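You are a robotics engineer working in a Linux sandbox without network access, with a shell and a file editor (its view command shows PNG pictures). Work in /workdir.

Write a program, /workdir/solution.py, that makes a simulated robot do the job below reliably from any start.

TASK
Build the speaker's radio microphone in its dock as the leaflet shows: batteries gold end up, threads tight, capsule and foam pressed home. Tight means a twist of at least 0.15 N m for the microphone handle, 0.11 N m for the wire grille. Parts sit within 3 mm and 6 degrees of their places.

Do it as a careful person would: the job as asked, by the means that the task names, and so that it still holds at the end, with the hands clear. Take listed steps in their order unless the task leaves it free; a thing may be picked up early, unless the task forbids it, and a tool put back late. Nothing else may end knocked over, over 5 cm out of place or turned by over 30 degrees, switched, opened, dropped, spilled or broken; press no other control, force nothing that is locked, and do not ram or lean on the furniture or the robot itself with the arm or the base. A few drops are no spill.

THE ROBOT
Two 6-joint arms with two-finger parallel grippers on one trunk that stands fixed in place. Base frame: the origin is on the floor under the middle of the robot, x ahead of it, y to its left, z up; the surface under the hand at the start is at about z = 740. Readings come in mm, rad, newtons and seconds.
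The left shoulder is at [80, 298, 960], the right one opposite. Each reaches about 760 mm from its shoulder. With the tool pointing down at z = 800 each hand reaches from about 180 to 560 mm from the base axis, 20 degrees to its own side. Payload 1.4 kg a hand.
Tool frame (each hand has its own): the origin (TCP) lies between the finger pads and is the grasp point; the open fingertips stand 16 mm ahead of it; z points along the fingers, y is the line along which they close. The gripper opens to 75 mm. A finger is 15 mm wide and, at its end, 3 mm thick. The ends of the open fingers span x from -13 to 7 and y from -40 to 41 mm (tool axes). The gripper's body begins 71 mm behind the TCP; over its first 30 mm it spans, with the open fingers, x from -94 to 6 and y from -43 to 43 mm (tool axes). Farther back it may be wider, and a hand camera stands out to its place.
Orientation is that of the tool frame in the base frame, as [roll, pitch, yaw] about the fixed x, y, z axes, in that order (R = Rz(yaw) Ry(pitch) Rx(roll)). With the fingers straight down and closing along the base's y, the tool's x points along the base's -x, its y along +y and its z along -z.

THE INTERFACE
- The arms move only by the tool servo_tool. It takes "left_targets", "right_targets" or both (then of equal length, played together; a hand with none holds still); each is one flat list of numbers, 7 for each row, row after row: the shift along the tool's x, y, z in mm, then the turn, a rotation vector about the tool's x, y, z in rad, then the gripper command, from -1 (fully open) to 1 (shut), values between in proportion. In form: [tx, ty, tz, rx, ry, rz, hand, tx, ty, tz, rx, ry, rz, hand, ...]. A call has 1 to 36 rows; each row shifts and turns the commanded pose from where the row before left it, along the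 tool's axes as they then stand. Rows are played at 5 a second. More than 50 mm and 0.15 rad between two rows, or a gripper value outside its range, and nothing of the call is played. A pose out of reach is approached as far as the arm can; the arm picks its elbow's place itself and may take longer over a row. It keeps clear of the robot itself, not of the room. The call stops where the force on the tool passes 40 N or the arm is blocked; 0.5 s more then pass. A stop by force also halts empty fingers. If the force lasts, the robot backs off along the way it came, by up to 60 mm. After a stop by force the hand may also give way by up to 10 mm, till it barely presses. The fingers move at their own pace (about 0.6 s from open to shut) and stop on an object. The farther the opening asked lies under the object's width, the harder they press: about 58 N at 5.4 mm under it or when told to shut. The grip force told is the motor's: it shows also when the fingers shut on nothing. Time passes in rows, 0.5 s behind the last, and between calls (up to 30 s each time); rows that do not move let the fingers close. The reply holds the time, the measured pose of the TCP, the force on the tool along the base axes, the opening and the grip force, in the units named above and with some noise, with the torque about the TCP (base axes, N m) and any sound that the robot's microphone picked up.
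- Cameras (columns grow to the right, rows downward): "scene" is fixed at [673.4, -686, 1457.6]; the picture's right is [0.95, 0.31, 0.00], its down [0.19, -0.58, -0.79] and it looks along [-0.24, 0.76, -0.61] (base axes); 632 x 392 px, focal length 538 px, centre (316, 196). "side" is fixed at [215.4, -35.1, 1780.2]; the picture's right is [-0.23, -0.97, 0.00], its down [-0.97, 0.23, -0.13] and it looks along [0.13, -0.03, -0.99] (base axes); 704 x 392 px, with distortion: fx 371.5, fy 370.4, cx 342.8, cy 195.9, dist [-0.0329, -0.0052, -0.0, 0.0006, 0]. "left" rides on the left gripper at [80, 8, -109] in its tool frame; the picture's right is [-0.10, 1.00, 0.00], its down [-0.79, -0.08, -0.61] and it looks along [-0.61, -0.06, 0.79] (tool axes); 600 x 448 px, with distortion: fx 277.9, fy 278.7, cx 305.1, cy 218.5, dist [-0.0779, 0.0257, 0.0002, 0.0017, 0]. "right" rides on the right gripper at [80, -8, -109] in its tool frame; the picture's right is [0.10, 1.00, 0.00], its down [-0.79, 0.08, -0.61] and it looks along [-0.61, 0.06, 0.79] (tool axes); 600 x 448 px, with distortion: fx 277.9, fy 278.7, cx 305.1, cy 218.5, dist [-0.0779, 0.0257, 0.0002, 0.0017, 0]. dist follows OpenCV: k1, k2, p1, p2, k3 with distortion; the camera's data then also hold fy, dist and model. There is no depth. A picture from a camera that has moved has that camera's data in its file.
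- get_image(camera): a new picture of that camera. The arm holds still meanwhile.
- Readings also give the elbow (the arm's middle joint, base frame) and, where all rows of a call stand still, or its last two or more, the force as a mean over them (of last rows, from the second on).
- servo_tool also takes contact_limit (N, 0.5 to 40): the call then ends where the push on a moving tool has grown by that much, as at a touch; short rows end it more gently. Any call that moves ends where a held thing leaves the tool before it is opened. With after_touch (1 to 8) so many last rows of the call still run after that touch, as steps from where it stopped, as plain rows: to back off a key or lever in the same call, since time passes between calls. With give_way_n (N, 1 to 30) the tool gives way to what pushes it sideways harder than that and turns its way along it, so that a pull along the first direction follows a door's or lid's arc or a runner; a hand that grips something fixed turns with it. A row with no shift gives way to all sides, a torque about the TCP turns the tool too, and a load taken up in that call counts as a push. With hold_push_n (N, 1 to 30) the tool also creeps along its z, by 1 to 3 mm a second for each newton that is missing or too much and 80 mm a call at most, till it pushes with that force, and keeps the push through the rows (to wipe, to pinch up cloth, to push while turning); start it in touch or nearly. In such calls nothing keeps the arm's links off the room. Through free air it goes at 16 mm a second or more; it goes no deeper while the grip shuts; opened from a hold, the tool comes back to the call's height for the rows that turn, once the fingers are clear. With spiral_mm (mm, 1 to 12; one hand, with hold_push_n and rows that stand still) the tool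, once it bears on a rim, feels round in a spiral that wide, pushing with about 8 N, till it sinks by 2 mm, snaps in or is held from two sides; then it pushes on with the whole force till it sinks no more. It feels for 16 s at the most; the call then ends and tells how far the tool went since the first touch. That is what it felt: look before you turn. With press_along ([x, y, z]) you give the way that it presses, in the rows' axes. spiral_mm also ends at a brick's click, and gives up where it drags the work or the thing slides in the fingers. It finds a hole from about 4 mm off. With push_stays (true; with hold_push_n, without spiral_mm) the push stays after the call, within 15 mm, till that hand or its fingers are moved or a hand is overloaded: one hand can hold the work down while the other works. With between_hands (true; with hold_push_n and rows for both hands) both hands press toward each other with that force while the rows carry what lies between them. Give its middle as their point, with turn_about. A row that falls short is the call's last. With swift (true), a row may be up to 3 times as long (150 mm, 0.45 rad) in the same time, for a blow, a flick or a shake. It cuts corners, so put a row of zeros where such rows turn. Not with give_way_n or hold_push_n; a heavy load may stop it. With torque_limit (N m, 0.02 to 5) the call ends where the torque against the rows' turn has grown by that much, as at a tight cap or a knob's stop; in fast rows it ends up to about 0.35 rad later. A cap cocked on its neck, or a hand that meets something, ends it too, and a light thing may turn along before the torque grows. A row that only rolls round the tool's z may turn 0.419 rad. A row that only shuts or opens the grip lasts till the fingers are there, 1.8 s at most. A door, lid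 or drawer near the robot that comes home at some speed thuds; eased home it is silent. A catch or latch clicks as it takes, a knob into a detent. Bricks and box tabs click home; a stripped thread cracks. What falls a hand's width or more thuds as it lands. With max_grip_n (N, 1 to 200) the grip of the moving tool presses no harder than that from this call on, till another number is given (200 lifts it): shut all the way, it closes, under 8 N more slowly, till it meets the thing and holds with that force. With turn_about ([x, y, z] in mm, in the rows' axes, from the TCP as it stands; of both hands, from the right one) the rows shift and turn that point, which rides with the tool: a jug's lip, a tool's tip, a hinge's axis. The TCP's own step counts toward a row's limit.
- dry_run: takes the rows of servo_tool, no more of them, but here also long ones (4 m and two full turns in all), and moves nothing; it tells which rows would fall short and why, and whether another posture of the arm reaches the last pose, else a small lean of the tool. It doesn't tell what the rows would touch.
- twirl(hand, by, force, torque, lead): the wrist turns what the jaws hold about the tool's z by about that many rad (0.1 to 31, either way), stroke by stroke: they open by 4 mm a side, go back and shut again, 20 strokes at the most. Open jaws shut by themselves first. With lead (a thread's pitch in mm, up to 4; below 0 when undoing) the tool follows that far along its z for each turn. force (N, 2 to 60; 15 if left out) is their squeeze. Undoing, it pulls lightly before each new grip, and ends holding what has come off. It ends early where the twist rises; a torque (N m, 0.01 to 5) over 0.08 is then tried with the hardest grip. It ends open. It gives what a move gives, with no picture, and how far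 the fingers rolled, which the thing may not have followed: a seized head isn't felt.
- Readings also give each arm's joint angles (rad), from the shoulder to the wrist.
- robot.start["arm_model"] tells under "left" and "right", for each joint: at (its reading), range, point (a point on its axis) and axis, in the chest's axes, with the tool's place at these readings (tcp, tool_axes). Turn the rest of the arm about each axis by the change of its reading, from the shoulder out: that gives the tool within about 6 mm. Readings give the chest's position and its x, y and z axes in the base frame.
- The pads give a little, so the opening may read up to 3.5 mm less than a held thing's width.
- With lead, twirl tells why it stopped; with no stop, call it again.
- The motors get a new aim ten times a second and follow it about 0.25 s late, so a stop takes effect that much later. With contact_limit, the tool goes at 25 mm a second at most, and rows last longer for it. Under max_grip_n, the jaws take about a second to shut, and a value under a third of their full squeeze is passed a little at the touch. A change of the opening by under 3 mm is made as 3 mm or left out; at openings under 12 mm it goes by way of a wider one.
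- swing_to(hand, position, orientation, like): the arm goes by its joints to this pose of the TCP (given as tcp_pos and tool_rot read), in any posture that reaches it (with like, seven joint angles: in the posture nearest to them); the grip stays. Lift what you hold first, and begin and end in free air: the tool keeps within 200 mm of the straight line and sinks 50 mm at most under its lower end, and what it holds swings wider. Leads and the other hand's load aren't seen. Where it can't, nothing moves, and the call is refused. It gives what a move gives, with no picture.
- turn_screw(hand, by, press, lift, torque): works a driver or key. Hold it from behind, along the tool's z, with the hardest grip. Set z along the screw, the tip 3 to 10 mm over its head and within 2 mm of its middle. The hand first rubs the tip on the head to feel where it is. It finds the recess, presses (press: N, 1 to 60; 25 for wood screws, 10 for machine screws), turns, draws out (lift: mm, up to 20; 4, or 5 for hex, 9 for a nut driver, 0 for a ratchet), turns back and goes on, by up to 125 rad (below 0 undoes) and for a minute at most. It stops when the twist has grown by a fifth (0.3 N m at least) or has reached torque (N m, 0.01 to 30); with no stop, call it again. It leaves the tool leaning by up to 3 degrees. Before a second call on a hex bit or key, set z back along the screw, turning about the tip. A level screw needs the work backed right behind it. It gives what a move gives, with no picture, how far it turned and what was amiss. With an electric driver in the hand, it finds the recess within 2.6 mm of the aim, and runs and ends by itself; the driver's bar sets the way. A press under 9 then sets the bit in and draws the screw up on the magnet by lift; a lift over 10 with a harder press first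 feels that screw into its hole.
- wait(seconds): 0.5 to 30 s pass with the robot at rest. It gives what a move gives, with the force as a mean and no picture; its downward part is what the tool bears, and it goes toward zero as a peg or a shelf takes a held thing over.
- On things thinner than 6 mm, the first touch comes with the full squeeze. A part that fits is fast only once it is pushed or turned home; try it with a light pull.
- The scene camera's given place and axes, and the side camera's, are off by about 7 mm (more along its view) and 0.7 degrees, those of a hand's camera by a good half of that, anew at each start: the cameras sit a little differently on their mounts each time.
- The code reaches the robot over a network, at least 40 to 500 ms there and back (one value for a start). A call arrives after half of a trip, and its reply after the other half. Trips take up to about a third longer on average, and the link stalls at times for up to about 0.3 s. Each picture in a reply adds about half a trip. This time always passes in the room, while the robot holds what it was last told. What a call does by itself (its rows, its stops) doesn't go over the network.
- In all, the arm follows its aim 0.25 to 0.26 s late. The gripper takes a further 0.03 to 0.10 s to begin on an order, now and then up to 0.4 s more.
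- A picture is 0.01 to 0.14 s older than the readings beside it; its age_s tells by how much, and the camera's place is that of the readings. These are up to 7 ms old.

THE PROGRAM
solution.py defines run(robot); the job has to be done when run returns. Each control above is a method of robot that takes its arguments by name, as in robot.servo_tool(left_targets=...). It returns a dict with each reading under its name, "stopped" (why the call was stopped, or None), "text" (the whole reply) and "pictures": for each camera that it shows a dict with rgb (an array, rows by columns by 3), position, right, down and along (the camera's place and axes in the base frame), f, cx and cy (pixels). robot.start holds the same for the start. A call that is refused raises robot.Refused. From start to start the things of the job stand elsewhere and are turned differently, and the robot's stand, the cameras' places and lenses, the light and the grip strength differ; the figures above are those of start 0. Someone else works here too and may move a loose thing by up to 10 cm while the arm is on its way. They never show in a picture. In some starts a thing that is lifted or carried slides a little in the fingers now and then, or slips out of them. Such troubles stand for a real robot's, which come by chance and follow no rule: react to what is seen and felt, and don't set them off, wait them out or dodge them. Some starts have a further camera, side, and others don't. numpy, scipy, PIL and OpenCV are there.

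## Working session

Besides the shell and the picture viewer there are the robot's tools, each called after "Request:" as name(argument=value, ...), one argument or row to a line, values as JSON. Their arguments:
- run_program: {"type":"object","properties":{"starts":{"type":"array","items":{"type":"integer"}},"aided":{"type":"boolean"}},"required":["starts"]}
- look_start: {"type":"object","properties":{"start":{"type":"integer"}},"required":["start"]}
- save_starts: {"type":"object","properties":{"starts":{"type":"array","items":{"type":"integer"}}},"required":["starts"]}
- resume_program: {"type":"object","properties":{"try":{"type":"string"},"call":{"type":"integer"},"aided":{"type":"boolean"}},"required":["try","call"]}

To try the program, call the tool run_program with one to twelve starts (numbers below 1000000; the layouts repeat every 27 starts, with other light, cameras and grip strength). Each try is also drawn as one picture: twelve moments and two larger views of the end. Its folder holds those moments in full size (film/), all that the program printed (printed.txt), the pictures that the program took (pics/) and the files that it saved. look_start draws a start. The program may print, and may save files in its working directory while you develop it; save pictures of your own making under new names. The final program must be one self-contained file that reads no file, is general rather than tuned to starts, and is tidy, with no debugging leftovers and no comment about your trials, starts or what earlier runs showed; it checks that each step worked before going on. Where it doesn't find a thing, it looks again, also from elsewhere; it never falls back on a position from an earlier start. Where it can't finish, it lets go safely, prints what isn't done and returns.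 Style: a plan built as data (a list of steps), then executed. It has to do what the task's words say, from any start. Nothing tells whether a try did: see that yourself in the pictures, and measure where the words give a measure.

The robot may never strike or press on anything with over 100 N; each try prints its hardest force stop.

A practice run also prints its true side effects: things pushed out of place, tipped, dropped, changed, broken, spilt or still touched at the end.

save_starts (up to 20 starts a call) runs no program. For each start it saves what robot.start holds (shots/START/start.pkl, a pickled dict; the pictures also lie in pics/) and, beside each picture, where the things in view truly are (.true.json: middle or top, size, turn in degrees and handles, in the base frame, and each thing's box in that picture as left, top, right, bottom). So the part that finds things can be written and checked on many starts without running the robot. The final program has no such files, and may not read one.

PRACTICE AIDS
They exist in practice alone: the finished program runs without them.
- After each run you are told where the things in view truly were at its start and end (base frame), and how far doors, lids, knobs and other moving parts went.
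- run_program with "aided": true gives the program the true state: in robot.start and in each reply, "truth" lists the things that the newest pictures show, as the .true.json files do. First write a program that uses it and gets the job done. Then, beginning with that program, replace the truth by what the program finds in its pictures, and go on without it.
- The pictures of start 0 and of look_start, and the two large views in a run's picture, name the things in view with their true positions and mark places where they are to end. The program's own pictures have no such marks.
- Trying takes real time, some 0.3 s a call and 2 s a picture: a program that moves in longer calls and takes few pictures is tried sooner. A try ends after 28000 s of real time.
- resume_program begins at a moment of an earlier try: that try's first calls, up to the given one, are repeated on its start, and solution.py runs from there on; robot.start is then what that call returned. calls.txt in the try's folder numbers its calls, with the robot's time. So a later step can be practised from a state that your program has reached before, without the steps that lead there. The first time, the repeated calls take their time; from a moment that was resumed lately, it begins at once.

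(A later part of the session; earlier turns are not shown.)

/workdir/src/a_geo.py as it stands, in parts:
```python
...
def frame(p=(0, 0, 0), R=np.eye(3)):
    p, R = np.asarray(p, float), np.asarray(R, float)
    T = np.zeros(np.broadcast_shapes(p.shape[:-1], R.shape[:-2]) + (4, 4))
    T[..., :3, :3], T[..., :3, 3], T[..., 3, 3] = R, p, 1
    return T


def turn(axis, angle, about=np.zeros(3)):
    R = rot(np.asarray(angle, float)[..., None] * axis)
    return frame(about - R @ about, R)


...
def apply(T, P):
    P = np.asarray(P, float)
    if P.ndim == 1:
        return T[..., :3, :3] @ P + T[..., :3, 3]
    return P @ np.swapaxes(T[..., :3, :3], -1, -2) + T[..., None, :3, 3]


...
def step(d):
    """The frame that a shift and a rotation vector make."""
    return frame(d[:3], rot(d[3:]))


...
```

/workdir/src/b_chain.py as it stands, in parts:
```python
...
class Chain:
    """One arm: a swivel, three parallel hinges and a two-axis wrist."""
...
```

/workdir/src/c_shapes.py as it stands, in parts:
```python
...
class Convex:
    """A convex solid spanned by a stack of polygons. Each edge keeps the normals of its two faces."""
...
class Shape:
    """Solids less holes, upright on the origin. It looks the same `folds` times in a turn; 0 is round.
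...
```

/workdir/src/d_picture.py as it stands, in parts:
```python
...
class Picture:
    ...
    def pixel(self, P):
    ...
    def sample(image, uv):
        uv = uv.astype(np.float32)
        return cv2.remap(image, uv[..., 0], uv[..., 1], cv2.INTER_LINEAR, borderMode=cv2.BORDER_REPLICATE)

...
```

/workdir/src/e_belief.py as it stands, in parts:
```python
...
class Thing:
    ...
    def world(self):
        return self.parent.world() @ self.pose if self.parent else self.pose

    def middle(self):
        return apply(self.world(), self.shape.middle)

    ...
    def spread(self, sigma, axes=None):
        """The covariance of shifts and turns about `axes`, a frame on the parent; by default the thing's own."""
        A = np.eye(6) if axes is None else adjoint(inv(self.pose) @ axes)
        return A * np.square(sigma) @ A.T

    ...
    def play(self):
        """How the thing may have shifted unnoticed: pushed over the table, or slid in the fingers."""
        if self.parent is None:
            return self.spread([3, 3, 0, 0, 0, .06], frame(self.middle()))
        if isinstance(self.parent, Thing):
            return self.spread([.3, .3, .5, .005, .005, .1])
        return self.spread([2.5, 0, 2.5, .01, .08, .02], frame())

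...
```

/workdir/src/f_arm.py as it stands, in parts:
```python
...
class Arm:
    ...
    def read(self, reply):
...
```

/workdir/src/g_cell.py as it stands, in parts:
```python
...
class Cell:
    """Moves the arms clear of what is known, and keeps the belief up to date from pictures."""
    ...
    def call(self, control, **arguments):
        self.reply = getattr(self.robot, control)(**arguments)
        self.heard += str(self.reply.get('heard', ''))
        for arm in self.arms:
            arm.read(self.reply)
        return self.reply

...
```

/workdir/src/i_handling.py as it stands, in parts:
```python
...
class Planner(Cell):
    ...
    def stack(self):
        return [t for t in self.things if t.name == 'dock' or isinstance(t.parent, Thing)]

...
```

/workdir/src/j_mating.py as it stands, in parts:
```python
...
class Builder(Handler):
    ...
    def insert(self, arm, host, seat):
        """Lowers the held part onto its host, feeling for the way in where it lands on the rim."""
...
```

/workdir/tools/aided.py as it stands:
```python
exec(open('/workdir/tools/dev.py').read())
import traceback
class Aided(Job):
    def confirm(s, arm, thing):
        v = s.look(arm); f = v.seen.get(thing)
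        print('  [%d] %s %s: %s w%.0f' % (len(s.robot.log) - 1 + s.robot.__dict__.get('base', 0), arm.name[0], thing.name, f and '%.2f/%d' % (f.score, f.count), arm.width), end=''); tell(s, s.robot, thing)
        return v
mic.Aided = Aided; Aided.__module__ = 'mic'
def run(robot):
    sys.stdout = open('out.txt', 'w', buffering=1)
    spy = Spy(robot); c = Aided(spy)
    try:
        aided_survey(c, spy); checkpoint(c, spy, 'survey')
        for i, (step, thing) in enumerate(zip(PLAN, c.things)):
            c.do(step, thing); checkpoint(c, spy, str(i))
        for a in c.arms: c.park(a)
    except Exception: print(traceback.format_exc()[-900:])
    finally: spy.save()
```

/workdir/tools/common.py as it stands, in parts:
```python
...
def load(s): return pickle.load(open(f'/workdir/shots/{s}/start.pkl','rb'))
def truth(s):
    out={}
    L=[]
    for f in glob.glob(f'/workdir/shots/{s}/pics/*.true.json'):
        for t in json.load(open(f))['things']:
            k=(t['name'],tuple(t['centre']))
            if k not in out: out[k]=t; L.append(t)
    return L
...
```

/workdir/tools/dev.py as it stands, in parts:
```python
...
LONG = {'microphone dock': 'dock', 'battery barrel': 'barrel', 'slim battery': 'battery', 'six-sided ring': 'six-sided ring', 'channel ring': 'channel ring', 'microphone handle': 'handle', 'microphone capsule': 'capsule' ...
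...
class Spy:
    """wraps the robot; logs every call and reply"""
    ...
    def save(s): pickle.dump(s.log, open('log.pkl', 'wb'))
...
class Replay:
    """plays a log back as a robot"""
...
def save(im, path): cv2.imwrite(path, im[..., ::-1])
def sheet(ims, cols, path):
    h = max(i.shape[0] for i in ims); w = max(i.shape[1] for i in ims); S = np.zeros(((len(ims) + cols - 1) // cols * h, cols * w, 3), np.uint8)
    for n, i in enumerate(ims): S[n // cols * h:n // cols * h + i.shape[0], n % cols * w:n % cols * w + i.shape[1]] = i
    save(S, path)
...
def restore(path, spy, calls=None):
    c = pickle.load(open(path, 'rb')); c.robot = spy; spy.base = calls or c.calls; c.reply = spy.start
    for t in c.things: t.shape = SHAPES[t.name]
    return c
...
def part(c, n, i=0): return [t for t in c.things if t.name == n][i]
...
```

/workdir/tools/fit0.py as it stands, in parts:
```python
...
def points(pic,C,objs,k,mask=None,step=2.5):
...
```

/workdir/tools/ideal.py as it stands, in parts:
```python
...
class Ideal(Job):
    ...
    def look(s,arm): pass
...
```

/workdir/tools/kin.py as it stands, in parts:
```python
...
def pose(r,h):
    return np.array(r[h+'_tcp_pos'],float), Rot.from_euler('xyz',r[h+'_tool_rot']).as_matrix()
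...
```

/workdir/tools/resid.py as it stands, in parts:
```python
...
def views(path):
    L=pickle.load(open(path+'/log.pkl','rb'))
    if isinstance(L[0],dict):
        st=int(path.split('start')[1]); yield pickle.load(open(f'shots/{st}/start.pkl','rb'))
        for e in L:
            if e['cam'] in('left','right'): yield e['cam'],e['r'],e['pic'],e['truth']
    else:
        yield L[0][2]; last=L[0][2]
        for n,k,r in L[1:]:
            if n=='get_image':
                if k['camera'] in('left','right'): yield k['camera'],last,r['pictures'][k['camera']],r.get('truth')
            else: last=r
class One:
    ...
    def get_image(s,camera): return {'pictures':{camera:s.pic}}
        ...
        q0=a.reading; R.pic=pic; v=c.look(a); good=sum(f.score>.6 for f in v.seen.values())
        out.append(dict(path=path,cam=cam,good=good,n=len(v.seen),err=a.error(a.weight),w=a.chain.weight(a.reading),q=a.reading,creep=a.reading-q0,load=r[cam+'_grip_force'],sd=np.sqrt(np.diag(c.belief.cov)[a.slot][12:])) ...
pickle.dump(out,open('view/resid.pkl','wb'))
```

```bash
cd /workdir && sed -i "s/out.append(dict(path=path,/out.append(dict(base=unstep(a.stand),mount=unstep(inv(MOUNTS[cam])@a.camera.pose),dC=(a.camera.world()[:3,3]-pic['position']),dR=rotvec(a.camera.world()[:3,:3]@np.array([pic['right'],pic['down'],pic['along']])),path=path,/" tools/resid.py && python3 tools/resid.py runs/006_start22 runs/025_start3 runs/025_start0 && cat > /tmp/p.py <<'E'
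import pickle,numpy as np,cv2
np.set_printoptions(precision=2,suppress=True,linewidth=200)
D=pickle.load(open('view/resid.pkl','rb'))
for k in [('runs/025_start3','left'),('runs/006_start22','right'),('runs/025_start0','right')]:
    print(k)
    E=[d for d in D if (d['path'],d['cam'])==k]
    for d in E[:20]: print(d['good'],d['n'],'q',d['q'][:4],'err',np.degrees(d['err'][:4]).round(1),'dC',d['dC'].round().astype(int),np.degrees(d['dR']).round(1),'base',d['base'][:3].round(),np.abs(d['creep']*1000).max().round())
E
python3 /tmp/p.py
```

```text
('runs/025_start3', 'left')
7 7 q [-0.1   0.01  1.82  1.31] err [0.1 0.3 0.1 1.8] dC [1 4 9] [ 1.5  2.8 -1.7] base [ 6. -0.  0.] 0.0
4 4 q [-0.11  0.08  1.76  0.84] err [0.3 0.3 0.1 2.1] dC [-5  0  3] [ 1.5  3.2 -1. ] base [ 6. -0.  0.] 0.0
8 9 q [0.23 0.19 1.71 0.76] err [0.4 0.2 0.1 2. ] dC [-2  8  5] [ 3.2  1.7 -0.4] base [ 7. -0.  1.] 0.0
11 11 q [0.71 0.39 1.5  0.8 ] err [ 0.4  0.4 -0.1  2.2] dC [-2  9  3] [ 3.9  0.7 -0.8] base [ 8. -3.  1.] 0.0
10 10 q [0.89 0.44 1.37 1.29] err [0.3 0.3 0.  2.1] dC [ 7  8 10] [ 3.8 -0.5 -1.7] base [11. -4.  1.] 0.0
9 9 q [0.41 0.02 1.84 1.28] err [0.4 0.4 0.2 1.9] dC [-2  4  5] [ 3.   1.4 -2.1] base [11. -4.  1.] 0.0
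4 4 q [0.42 0.65 1.53 0.4 ] err [ 0.5  0.4 -0.1  2.7] dC [-5  5  3] [ 3.5  1.8 -0.6] base [12. -5.  0.] 0.0
3 4 q [0.42 0.66 1.53 0.39] err [ 0.5  0.5 -0.2  2.9] dC [-5  5  2] [ 3.5  2.  -0.6] base [13. -5. -1.] 0.0
3 5 q [0.82 1.18 0.52 1.22] err [ 0.4  0.5 -0.4  3.1] dC [9 9 2] [ 3.8 -0.8 -1.3] base [10. -2. -2.] 2.0
3 5 q [0.82 1.23 0.44 1.26] err [ 0.3  0.5 -0.9  3.6] dC [ 8 10  1] [ 3.8 -0.7 -1.5] base [ 5.  0. -3.] 0.0
3 5 q [0.82 1.25 0.4  1.28] err [ 0.2  0.7 -1.2  4.4] dC [ 6 13 -1] [ 4.4 -0.2 -1.6] base [ 2.  2. -4.] 10.0
2 5 q [0.82 1.32 0.24 1.32] err [ 0.2 -0.  -2.6  4.2] dC [ 8 11  7] [ 2.8 -1.7 -1.5] base [-3.  3. -6.] 11.0
3 5 q [0.82 1.36 0.22 1.4 ] err [ 0.  -0.8 -3.7  3.6] dC [14  4 26] [-0.6 -4.6 -1.6] base [-7.  3. -7.] 1.0
3 5 q [0.81 1.27 0.38 1.29] err [ 0.4  0.9 -2.2  5.1] dC [ 3 12 -2] [ 4.6 -0.3 -1.6] base [-5.  4. -7.] 26.0
4 5 q [0.81 1.27 0.4  1.27] err [ 0.4  0.5 -2.6  4.8] dC [ 4 11  1] [ 3.7 -0.8 -1.5] base [-6.  4. -7.] 0.0
3 5 q [0.82 1.2  0.41 1.31] err [ 0.1  0.5 -2.6  4.5] dC [ 6 12  1] [ 3.7 -0.9 -1.1] base [-6.  4. -7.] 15.0
3 4 q [1.23 1.02 1.19 1.15] err [ 0.1  0.3 -2.4  4. ] dC [ 7 -9  9] [ 3.4 -1.5 -2.2] base [-0.  7. -8.] 0.0
2 3 q [1.23 1.02 1.19 1.15] err [ 0.1  0.3 -2.3  3.8] dC [ 7 -8  7] [ 3.4 -1.3 -2.3] base [ 1.  8. -8.] 0.0
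2 3 q [ 0.93  0.44  1.97 -0.4 ] err [ 0.4  0.3 -1.8  3.9] dC [ 0 11 -7] [4.1 0.  1.1] base [ 0.  8. -7.] 0.0
2 4 q [ 0.93  0.47  1.97 -0.44] err [ 0.4  0.2 -1.8  4. ] dC [ 1 11 -7] [4.  0.1 0.9] base [-0.  8. -6.] 0.0
('runs/006_start22', 'right')
7 8 q [0.11 0.87 1.03 1.23] err [ 0.2  0.4 -0.   3.2] dC [14 -7  0] [1.2 3.8 3.9] base [12. -0.  3.] 2.0
9 10 q [0.88 0.71 1.19 1.46] err [-0.5  0.7  0.2  3. ] dC [ 19 -13   3] [-1.5  4.7  3.4] base [14.  1.  1.] 0.0
11 11 q [-0.17  0.21  1.92  0.7 ] err [-0.3 -0.2  0.4  3.6] dC [14  5 -2] [0.4 2.1 4.1] base [15.  1. -1.] 3.0
6 7 q [0.51 1.09 0.56 1.19] err [-0.4  2.1  0.5  6.1] dC [  8 -14 -17] [-4.2  8.2  4.4] base [ 2. -5. -4.] 7.0
4 6 q [0.51 1.12 0.56 1.22] err [-0.4  0.8 -0.5  4.2] dC [ 15 -11 -10] [-1.4  4.9  5.1] base [ 3. -5. -4.] 0.0
5 6 q [0.51 1.15 0.52 1.22] err [-0.7  0.3 -1.3  5.2] dC [ 14 -13  -4] [-1.8  4.4  4.4] base [ 2. -6. -6.] 0.0
0 7 q [0.71 0.24 2.15 0.  ] err [-0.4 -0.1 -1.3  5.3] dC [ 15 -10  -1] [-4.9  3.5  3.8] base [ 2. -6. -6.] 7.0
9 9 q [0.48 0.85 1.09 1.3 ] err [-0.6  0.4 -2.2  4.9] dC [ 13 -12  -1] [0.5 3.3 3.9] base [ 2. -5. -7.] 0.0
7 8 q [0.96 0.77 1.04 1.41] err [-0.8  0.5 -1.7  4.6] dC [24 -2 -4] [-3.2  4.9  3.4] base [ 1. -4. -7.] 0.0
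6 7 q [0.95 0.87 1.1  1.32] err [-0.7  0.6 -2.   5. ] dC [21 -9 -2] [-1.6  3.6  3.7] base [ 3. -3. -8.] 0.0
6 7 q [0.94 0.87 1.09 1.33] err [-0.8  0.5 -2.3  5.2] dC [21 -9 -2] [-1.5  3.6  3.7] base [ 3. -3. -9.] 0.0
7 8 q [0.93 0.87 1.07 1.35] err [-0.8  0.5 -2.2  5.2] dC [21 -9 -2] [-1.4  3.6  3.7] base [ 2. -3. -9.] 0.0
9 9 q [ 0.38 -0.43  2.71  0.3 ] err [-0.7 -0.6 -1.6  5.9] dC [13  2 -4] [-1.5  1.1  3.8] base [  4.  -4. -11.] 0.0
10 11 q [0.84 0.41 1.5  1.21] err [-1.   0.  -2.1  5.4] dC [22 -7  0] [-1.7  3.8  3.9] base [  2.  -3. -10.] 0.0
7 8 q [1.   0.52 1.55 1.2 ] err [-1.  -0.1 -1.9  5.4] dC [22  1 -6] [-2.7  4.6  3.5] base [  1.  -4. -11.] 0.0
5 5 q [1.24 0.37 1.95 0.62] err [-0.9 -0.3 -1.2  5.7] dC [19  3 -8] [-5.1  2.6  4. ] base [  2.  -4. -10.] 0.0
4 5 q [1.22 0.35 1.97 0.6 ] err [-0.7 -0.3 -1.3  5.8] dC [18  4 -8] [-5.   2.6  4.4] base [  2.  -4. -10.] 0.0
5 5 q [1.22 0.31 1.99 0.6 ] err [-0.7 -0.3 -1.2  5.7] dC [18  4 -8] [-5.   2.4  4.4] base [  3.  -4. -10.] 0.0
4 5 q [0.8  0.79 1.13 1.05] err [-0.8  0.1 -2.1  5.9] dC [ 19 -13  -4] [-1.8  2.7  4.4] base [  3.  -3. -10.] 0.0
6 7 q [0.81 0.84 1.16 1.45] err [-0.8  0.1 -1.8  5.2] dC [19  0 -6] [-0.7  4.5  3. ] base [  3.  -3. -10.] 0.0
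('runs/025_start0', 'right')
6 6 q [-0.11  0.    1.81  1.32] err [0.5 0.2 0.1 1.9] dC [  7 -11   2] [1.4 2.1 6. ] base [5. 2. 1.] 0.0
2 2 q [-0.1   0.09  1.76  0.83] err [0.6 0.3 0.1 2.4] dC [ -1 -10   1] [-1.4  3.5  5.7] base [6. 2. 1.] 0.0
10 10 q [0.24 0.18 1.74 0.73] err [0.2 0.2 0.2 2.5] dC [ 14 -11  -1] [-2.8  1.1  5.5] base [ 9.  1. -0.] 0.0
9 9 q [0.71 0.36 1.5  0.81] err [0.  0.7 0.2 2.7] dC [ 10 -18  -3] [-5.   1.7  5.8] base [12.  3. -0.] 2.0
10 10 q [0.91 0.43 1.35 1.3 ] err [-0.2  0.9  0.4  2.3] dC [ 22 -10  -1] [-2.8  1.9  6. ] base [14.  2. -1.] 0.0
10 10 q [0.43 0.02 1.83 1.27] err [-0.2  0.2  0.6  2. ] dC [  3 -14   0] [-0.9  2.4  6.3] base [15.  3. -2.] 0.0
10 10 q [0.76 1.27 0.37 1.32] err [-0.6  1.9 -1.5  4.6] dC [  6   4 -32] [-5.8  5.6  6. ] base [-15. -22.  -3.] 18.0
```

```bash
cd /workdir && cat > solution.py <<'E'
exec(open('/workdir/tools/aided.py').read())
def run(robot):
    sys.stdout = open('out.txt', 'w', buffering=1)
    spy = Spy(robot); c=restore('/workdir/runs/025_start0/cp_0.pkl',spy)
    np.set_printoptions(precision=3)
    a=c.arms[1]
    for x in c.arms: x.read(spy.start)
    try:
        for k in range(8):
            r=spy.get_image(camera='right'); d=r['pictures']['right']; print('pic',np.round(d['position'],1),d['age_s'])
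        for k in range(5):
            r=c.call('wait',seconds=.5); print(r['time'],r['right_tcp_pos'],r['right_joint angles'],r['right_force'])
            r=spy.get_image(camera='right'); d=r['pictures']['right']; print('pic',np.round(d['position'],1),d['age_s'])
        for k in range(3):
            c.play(a,[[0,0,0,0,0,0,-.55]]*2); r=c.reply; print(r['time'],r['right_tcp_pos'],r['right_joint angles'],r['right_force'])
        for k in range(6):
            c.play(a,[[0,0,-3,0,0,0,-.55]]*1); r=c.reply; print(r['time'],r['right_tcp_pos'],r['right_joint angles'],r['right_force'])
            r=spy.get_image(camera='right'); d=r['pictures']['right']; print('pic',np.round(d['position'],1),d['age_s'])
    finally: spy.save()
E
```

```text
(no output)
```

Request:
resume_program(
  try="runs/025_start0",
  call=50,
  aided=true,
)

```text
start 0: the program ran to its end; ended at 110 s after 33 calls; force stops 0; side effects: none; picture: runs/026_start0/film.png
truly, at the start (base frame, mm): microphone dock middle [540.0, 181.0, 755.0], turned -76.0 degrees; battery barrel middle [540.0, 29.0, 778.0], turned 96.0 degrees; slim battery middle [343.0, -102.0, 765.0], turned -70.0 degrees; slim battery middle [450.0, 1.0, 765.0], turned -135.0 degrees; six-sided ring middle [479.0, 61.0, 744.0], turned -8.0 degrees; channel ring middle [532.0, -68.0, 744.0], turned -72.0 degrees; microphone handle middle [303.0, 207.0, 760.0], turned -19.0 degrees; microphone capsule middle [517.0, -128.0, 751.0], turned -98.0 degrees; wire grille middle [310.0, 60.0, 766.0], turned -78.0 degrees; foam windscreen middle [322.0, -190.0, 763.0], turned -180.0 degrees; folded blue t-shirt middle [389.0, -437.0, 769.0], turned -89.0 degrees; folded blue t-shirt middle [385.0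, -435.0, 749.0], turned -91.0 degrees; cell holder middle [398.0, 213.0, 753.0], turned -90.0 degrees; pizza box inner wall middle [426.0, 468.0, 741.0], turned to 0.0 degrees (shut 90.0, open 0.0); pizza box wall top middle [426.0, 496.0, 741.0], turned to -0.0 degrees (shut 90.0, open 0.0); pizza box left front ear middle [315.0, 524.0, 741.0], turned to -0.0 degrees (shut 90.0, open 0.0)
truly, at the end (base frame, mm): microphone dock middle [422.0, -175.0, 755.0], turned -76.0 degrees; battery barrel middle [540.0, 29.0, 778.0], turned 96.0 degrees; slim battery middle [343.0, -102.0, 765.0], turned -70.0 degrees; slim battery middle [450.0, 1.0, 765.0], turned -135.0 degrees; six-sided ring middle [479.0, 61.0, 744.0], turned -8.0 degrees; channel ring middle [532.0, -68.0, 744.0], turned -72.0 degrees; microphone handle middle [303.0, 207.0, 760.0], turned -19.0 degrees; microphone capsule middle [517.0, -128.0, 751.0], turned -98.0 degrees; wire grille middle [310.0, 60.0, 766.0], turned -78.0 degrees; foam windscreen middle [322.0, -190.0, 763.0], turned -180.0 degrees; capsule holder middle [398.0, -72.0, 748.0], turned -90.0 degrees; cell holder middle [398.0, 213.0, 753.0], turned -90.0 degrees; leaflet middle [786.0, 9.0, 873.0], turned -90.0 degrees; pizza box left front ear middle [315.0, 524.0, 741.0], turned to -0.0 degrees (shut 90.0, open 0.0); pizza box left side middle [315.0, 641.0, 741.0], turned to 0.0 degrees (shut 90.0, open 0.0); pizza box wall top middle [426.0, 496.0, 741.0], turned to -0.0 degrees (shut 90.0, open 0.0)
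truly, parts that move: pizza box inner wall turns from 90 (shut) to 0 (open) degrees: 0 at the start, 0 to 0 on the way, 0 at the end; pizza box wall top turns from 90 (shut) to 0 (open) degrees: -0 at the start, -0 to -0 on the way, -0 at the end; pizza box left front ear turns from 90 (shut) to 0 (open) degrees: -0 at the start, -0 to -0 on the way, -0 at the end; pizza box left side turns from 90 (shut) to 0 (open) degrees: 0 at the start, 0 to 0 on the way, 0 at the end; pizza box front wall turns from 90 (shut) to 0 (open) degrees: -0 at the start, -0 to -0 on the way, -0 at the end
```

```bash
cd /workdir && cat $(ls -d runs/* | tail -1)/out.txt
```

```text
pic [570.7   7.8 987.2] 0.035
pic [569.2   6.6 974. ] 0.024
pic [569.1   6.8 973.2] 0.023
pic [569.1   6.8 973.2] 0.025
pic [569.1   6.8 973.2] 0.027
pic [569.1   6.8 973.2] 0.025
pic [569.1   6.8 973.2] 0.027
pic [569.1   6.8 973.1] 0.049
91.5 [526.9, 30.1, 847.3] [0.757, 1.278, 0.0, 0.403, 1.325, 1.812, -1.868] [-2.1, -1.8, -0.7]
pic [569.1   6.8 973.1] 0.047
93.2 [526.9, 30.1, 847.3] [0.757, 1.278, 0.0, 0.403, 1.325, 1.812, -1.868] [-2.5, -2.3, -0.6]
pic [569.1   6.8 973.1] 0.048
94.8 [526.9, 30.1, 847.2] [0.757, 1.278, 0.0, 0.403, 1.325, 1.812, -1.868] [-3.0, -3.3, -0.3]
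pic [569.1   6.8 973. ] 0.026
96.5 [526.9, 30.1, 847.2] [0.757, 1.278, 0.0, 0.403, 1.325, 1.812, -1.868] [-2.2, -2.8, 0.1]
pic [569.1   6.8 973. ] 0.027
98.1 [526.9, 30.1, 847.2] [0.757, 1.278, 0.0, 0.403, 1.325, 1.812, -1.868] [-3.0, -3.2, -0.1]
pic [569.1   6.8 972.9] 0.051
99.6 [526.9, 30.1, 847.1] [0.757, 1.278, 0.0, 0.403, 1.325, 1.812, -1.868] [-3.0, -1.7, -0.8]
100.8 [526.9, 30.1, 847.1] [0.757, 1.278, 0.0, 0.403, 1.325, 1.812, -1.868] [-2.8, -2.7, -0.5]
102.0 [526.9, 30.1, 847.1] [0.757, 1.278, 0.0, 0.403, 1.325, 1.812, -1.868] [-2.5, -2.6, -0.1]
102.9 [526.4, 29.9, 847.0] [0.757, 1.276, 0.0, 0.41, 1.323, 1.812, -1.868] [-4.0, -4.0, -0.6]
pic [568.7   6.7 972.9] 0.051
104.3 [527.7, 31.5, 851.8] [0.757, 1.283, 0.0, 0.379, 1.337, 1.812, -1.868] [1.1, 1.5, -1.0]
pic [569.    7.1 977.5] 0.027
105.7 [526.9, 30.7, 851.2] [0.757, 1.271, 0.0, 0.401, 1.328, 1.812, -1.868] [-3.5, -3.1, -1.2]
pic [568.5   7.1 977.4] 0.029
107.0 [526.7, 31.2, 852.0] [0.759, 1.272, 0.0, 0.398, 1.33, 1.812, -1.868] [-2.5, -2.5, -0.5]
pic [568.4   7.5 978.2] 0.041
108.4 [526.3, 31.0, 852.2] [0.759, 1.269, 0.0, 0.401, 1.33, 1.812, -1.868] [-2.0, -2.2, 0.2]
pic [568.1   7.4 978.4] 0.049
109.8 [526.0, 31.3, 852.7] [0.759, 1.269, 0.0, 0.4, 1.332, 1.813, -1.868] [-2.4, -2.4, -0.5]
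pic [568.    7.2 978.7] 0.028
```

```bash
cd /workdir && cat > /tmp/v.py <<'E'
exec(open('/workdir/tools/dev.py').read())
ch=Chain(pickle.load(open('shots/0/start.pkl','rb'))['arm_model']['left'],[0,0,960])
s,e,h=(complex(p[2],p[0]) for p in apply(inv(ch.plane),ch.points[1:4])); print('straight',ch.at[2]-np.angle((h-e)/(e-s)),ch.low.round(2).tolist(),ch.high.round(2).tolist())
ims=[]
for p,ii in (('runs/025_start3',(194,200,202,206)),('runs/025_start4',(176,183))):
    L=pickle.load(open(p+'/log.pkl','rb'))
    for i in ii:
        d=list(L[i][2]['pictures'].values())[0]; ims.append(cv2.resize((255*(d['rgb'][90:290,190:410]/255.)**.6).astype(np.uint8),None,fx=2.2,fy=2.2,interpolation=cv2.INTER_CUBIC))
    for i in range(ii[0],len(L)):
        n,k,r=L[i]; h='left' if '3' in p[-1] else 'right'
        if n!='get_image': print(i,r[h+'_tcp_pos'],r[h+'_gripper_width'],r[h+'_grip_force'],r[h+'_force'],r.get('heard'),k.get('max_grip_n'),[ (t['centre'],t['tilt']) for t in r.get('truth') or [] if 'six' in t['name']])
sheet(ims,3,'view/a.png')
E
python3 /tmp/v.py
```

```text
straight 0.23986802257855278 [-2.58, -1.54, 0.03, -1.54, 0.03, -2.06] [3.02, 2.06, 3.05, 1.54, 3.11, 2.06]
195 [548.7, 175.2, 796.0] 66.2 0.0 [0.6, -0.8, -0.9] None None [([552.0, 178.0, 744.0], 0)]
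196 [548.3, 175.0, 770.2] 66.2 0.1 [0.2, 0.3, 0.5] None None [([552.0, 178.0, 744.0], 0)]
197 [547.9, 175.1, 761.6] 66.2 0.0 [-0.5, 0.9, -0.6] None None [([552.0, 178.0, 744.0], 0)]
198 [547.9, 175.6, 760.8] 39.7 2.6 [-0.6, 0.3, 0.4] None 1 [([552.0, 180.0, 745.0], 0)]
199 [546.6, 176.7, 797.0] 39.7 3.1 [-0.5, 0.3, -0.4] None None [([550.0, 181.0, 778.0], 0)]
201 [403.5, -135.2, 962.8] 39.5 1.6 [-1.4, 1.6, -0.8] None None [([411.0, -132.0, 936.0], 2)]
203 [402.6, -137.1, 956.4] 39.5 1.6 [1.6, -2.6, 0.4] None None [([410.0, -136.0, 928.0], 1)]
204 [402.3, -136.8, 953.7] 39.5 1.3 [1.3, -1.3, 0.0] None None [([410.0, -135.0, 925.0], 1)]
205 [403.6, -135.2, 954.1] 39.5 1.3 [0.1, 1.1, -1.7] None None [([410.0, -135.0, 926.0], 1)]
207 [405.5, -135.8, 947.2] 43.9 5.5 [-0.6, 1.0, -0.3] None None [([412.0, -135.0, 920.0], 24)]
208 [403.8, -136.3, 947.3] 43.9 5.7 [1.5, -1.6, 1.4] None None [([411.0, -134.0, 919.0], 26)]
209 [402.4, -135.5, 946.6] 43.9 6.0 [-1.1, 1.7, -0.9] None None [([410.0, -133.0, 919.0], 28)]
210 [404.2, -136.1, 956.4] 43.2 2.2 [-1.5, 1.6, -0.9] None None [([412.0, -134.0, 927.0], 28)]
211 [404.6, -135.3, 954.9] 29.9 0.1 [-0.9, 0.1, -1.1] None None [([412.0, -135.0, 916.0], 48)]
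177 [279.7, 102.3, 805.9] 66.2 0.0 [-1.8, -3.0, 0.0] None None [([283.0, 88.0, 744.0], 0)]
178 [281.5, 102.7, 775.0] 66.2 0.0 [-0.8, -1.4, 0.0] None None [([283.0, 88.0, 744.0], 0)]
179 [279.8, 102.6, 765.4] 66.2 0.0 [-0.6, -0.9, 1.6] None None [([283.0, 88.0, 744.0], 0)]
180 [279.1, 100.3, 763.4] 66.2 0.0 [-0.9, -0.5, 0.1] None None [([283.0, 88.0, 744.0], 0)]
181 [278.7, 99.8, 762.2] 42.2 4.5 [0.9, 0.7, 2.4] None 1 [([282.0, 88.0, 744.0], 0)]
182 [281.3, 100.6, 801.5] 41.9 3.4 [-1.0, -1.7, -1.2] None None [([283.0, 90.0, 783.0], 0)]
184 [567.6, -95.2, 1138.6] 21.4 0.0 [-1.6, 0.4, -1.3] thud, thud None [([458.0, -96.0, 744.0], 180)]
```

View /workdir/view/a.png

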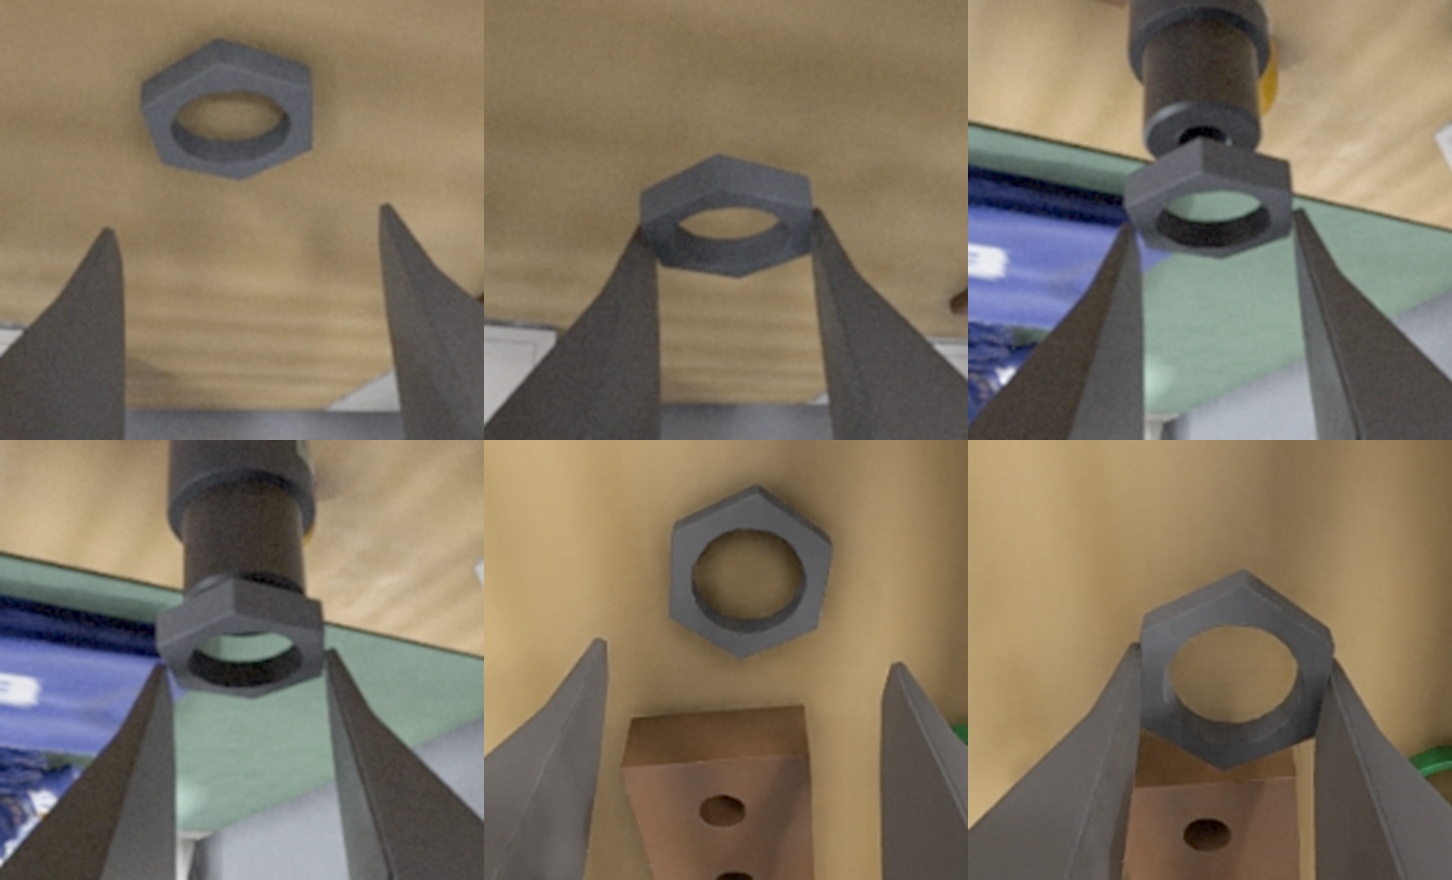

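```bash
cd /workdir && cat > /tmp/v.py <<'E'
exec(open('/workdir/tools/aided.py').read())
import copy, io, contextlib
def squashed(shape,A):
    f=lambda c,h: Convex(c.points.reshape(-1,len(c.normals[:-2])//(len(c.points)//( (len(c.normals)-2)//(len(c.points)//1) if 0 else 1) ) if 0 else c.n,3)@A.T,h)
def hexs(sx,sy,ang):
    R=turn(Z,ang)[:3,:3]; A=R@np.diag([sx,sy,1])@R.T
    s=SHAPES['six-sided ring']
    return Shape([Convex(s.solids[0].points.reshape(2,6,3)@A.T)],[Convex(s.holes[0].points.reshape(2,32,3)@A.T,True)],folds=6)
class Stop(Exception): pass
for path,idx in (('runs/025_start3',(200,202,206)),('runs/025_start4',(183,))):
    R=Replay(path+'/log.pkl'); c=pickle.load(open(path+'/cp_4.pkl','rb')); R.i=c.calls; c.robot=R
    for t in c.things: t.shape=SHAPES[t.name]
    def confirm(arm,thing):
        v=Cell.look(c,arm)
        if R.i in idx:
            T=[t for t in R.log[R.i][2]['truth'] if 'six' in t['name']][0]
            h=part(c,'handle'); off=h.middle()-[t for e in R.log for t in e[2].get('truth') or [] if 'handle' in t['name']][-1]['centre']
            y=thing.pose[1,:3]; ang=np.arctan2(y[1],y[0])-np.pi/2; keep=thing.shape; res=[]
            for sy in np.arange(.82,1.02,.02):
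                for sx in np.arange(.96,1.1,.02):
                    thing.shape=hexs(sx,sy,ang); f=v.fit(thing,thing.spread([3,3,3,.05,.05,.05]))
                    res.append((f.score,sx,sy,apply(thing.world()@step(f.step),thing.shape.middle)-off-T['centre']))
            thing.shape=keep
            print(R.i,'w',arm.width,arm.width/44.05)
            for r in sorted(res,key=lambda r:-r[0])[:6]: print('  %.2f sx %.2f sy %.2f'%r[:3],r[3])
            if R.i==idx[-1]: raise Stop
        return v
    c.confirm=confirm
    try: c.do(PLAN[5],c.things[5])
    except Stop: pass
E
python3 /tmp/v.py
```

```text
200 w 39.7 0.9012485811577754
  0.80 sx 1.00 sy 0.92 [-0.8  2.8 -1. ]
  0.80 sx 1.10 sy 0.94 [ 2.9  3.9 -2.9]
  0.80 sx 0.98 sy 0.92 [-1.   2.7 -0.9]
  0.80 sx 1.02 sy 0.90 [-2.1  2.4 -0.2]
  0.80 sx 1.00 sy 0.90 [-2.5  2.2 -0.1]
  0.80 sx 1.08 sy 0.94 [ 2.4  3.8 -2.7]
202 w 39.5 0.8967082860385925
  0.86 sx 1.06 sy 0.90 [-1.2  0.7  2.3]
  0.85 sx 1.08 sy 0.90 [-1.1  0.5  2.2]
  0.85 sx 1.02 sy 0.88 [-2.5  3.2  3.8]
  0.85 sx 1.10 sy 0.90 [-1.   0.3  2.1]
  0.85 sx 0.98 sy 0.88 [-2.8  3.7  4.1]
  0.85 sx 1.00 sy 0.88 [-2.7  3.5  4. ]
206 w 39.5 0.8967082860385925
  0.81 sx 0.98 sy 0.86 [-3.7  6.5  5.9]
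  0.81 sx 1.10 sy 0.92 [ 0.3 -1.1  1.7]
  0.81 sx 1.00 sy 0.86 [-3.6  6.4  5.9]
  0.80 sx 1.10 sy 0.86 [-2.8  5.   5.3]
  0.80 sx 1.02 sy 0.86 [-3.4  6.1  5.7]
  0.80 sx 1.10 sy 0.88 [-1.8  2.9  4.1]
183 w 41.9 0.9511918274687855
  0.80 sx 1.00 sy 0.96 [-0.2  0.8 -1. ]
  0.80 sx 1.04 sy 1.00 [ 0.   3.6 -5.3]
  0.79 sx 1.04 sy 0.98 [ 0.   2.8 -4. ]
  0.79 sx 0.98 sy 0.94 [-0.3 -0.6  1.1]
  0.79 sx 1.02 sy 1.00 [-0.   2.9 -4.3]
  0.79 sx 1.02 sy 0.96 [-0.1  1.4 -2. ]
```

```bash
cd /workdir && cat > /tmp/v.py <<'E'
exec(open('/workdir/tools/dev.py').read())
import json
sys.path.insert(0,'tools'); from common import truth
ims=[]
rows=[]
for st in range(27):
    T=truth(st); P=np.array([t['centre'][:2] for t in T if t['name'] in LONG and 'holder' not in t['name']])
    h=[np.array(t['centre'][:2])+[0,285*('capsule' in t['name'])] for t in T if 'holder' in t['name'] and t['name'] in LONG]
    if h: rows.append((st,h[0],P.min(0)-h[0],P.max(0)-h[0])); print(*rows[-1],end=' | ' if st%2==0 else '\n')
for st in (2,25,0,4):
    s=pickle.load(open(f'shots/{st}/start.pkl','rb'))
    d=s['pictures'].get('side') or s['pictures']['scene']; pic=Picture(d); C=frame(d['position'],np.transpose([d['right'],d['down'],d['along']]))
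    xs,ys=np.arange(850,100,-2.),np.arange(550,-550,-2.); P=np.stack(np.meshgrid(xs,ys,[740.],indexing='ij'),-1)[:,:,0]
    im=pic.sample(pic.rgb,pic.pixel(apply(inv(C),P.reshape(-1,3))).reshape(*P.shape[:2],2)).copy()
    for x in range(200,800,100): cv2.putText(im,str(x),(2,(850-x)//2),0,.4,(255,0,0)); im[(850-x)//2,::6]=255,0,0
    ims.append(im)
sheet(ims,2,'view/a.png')
E
python3 /tmp/v.py
```

```text
0 [398. 213.] [ -95. -403.] [142.  -6.] | 1 [498.  63.] [-104. -388.] [183. 117.]
2 [448. 213.] [ -73. -383.] [204.  47.] | 3 [398.  63.] [ -92. -331.] [223. 124.]
4 [298. 213.] [ -84. -387.] [253. 134.] | 5 [398.  63.] [ -77. -398.] [205. 121.]
6 [448. 163.] [ -85. -391.] [245.  79.] | 7 [348. 113.] [ -98. -409.] [232.  30.]
8 [398. 263.] [ -66. -392.] [229. 148.] | 9 [348. 113.] [ -45. -399.] [242. 129.]
10 [298. 213.] [ -93. -389.] [163.  92.] | 11 [398. 213.] [ -86. -437.] [240. 116.]
12 [398. 113.] [ -87. -384.] [153.  94.] | 13 [348. 213.] [ -59. -396.] [221.  81.]
14 [348. 263.] [ -95. -390.] [220.  36.] | 15 [348. 263.] [ -92. -388.] [222.  51.]
16 [298.  63.] [-100. -394.] [224. 120.] | 17 [298. 113.] [ -46. -416.] [232. 182.]
18 [298. 113.] [ -87. -390.] [176. 114.] | 19 [398. 163.] [ -79. -416.] [247.  85.]
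20 [298. 163.] [-101. -369.] [226. 145.] | 21 [398. 213.] [ -80. -348.] [225. 148.]
22 [348. 113.] [ -95. -373.] [229. 164.] | 23 [398.  63.] [-101. -362.] [159. 115.]
24 [298. 163.] [ -96. -402.] [300.  74.] | 25 [448. 113.] [ -92. -367.] [193. 144.]
26 [398. 213.] [ -85. -389.] [133. 110.] | 
```

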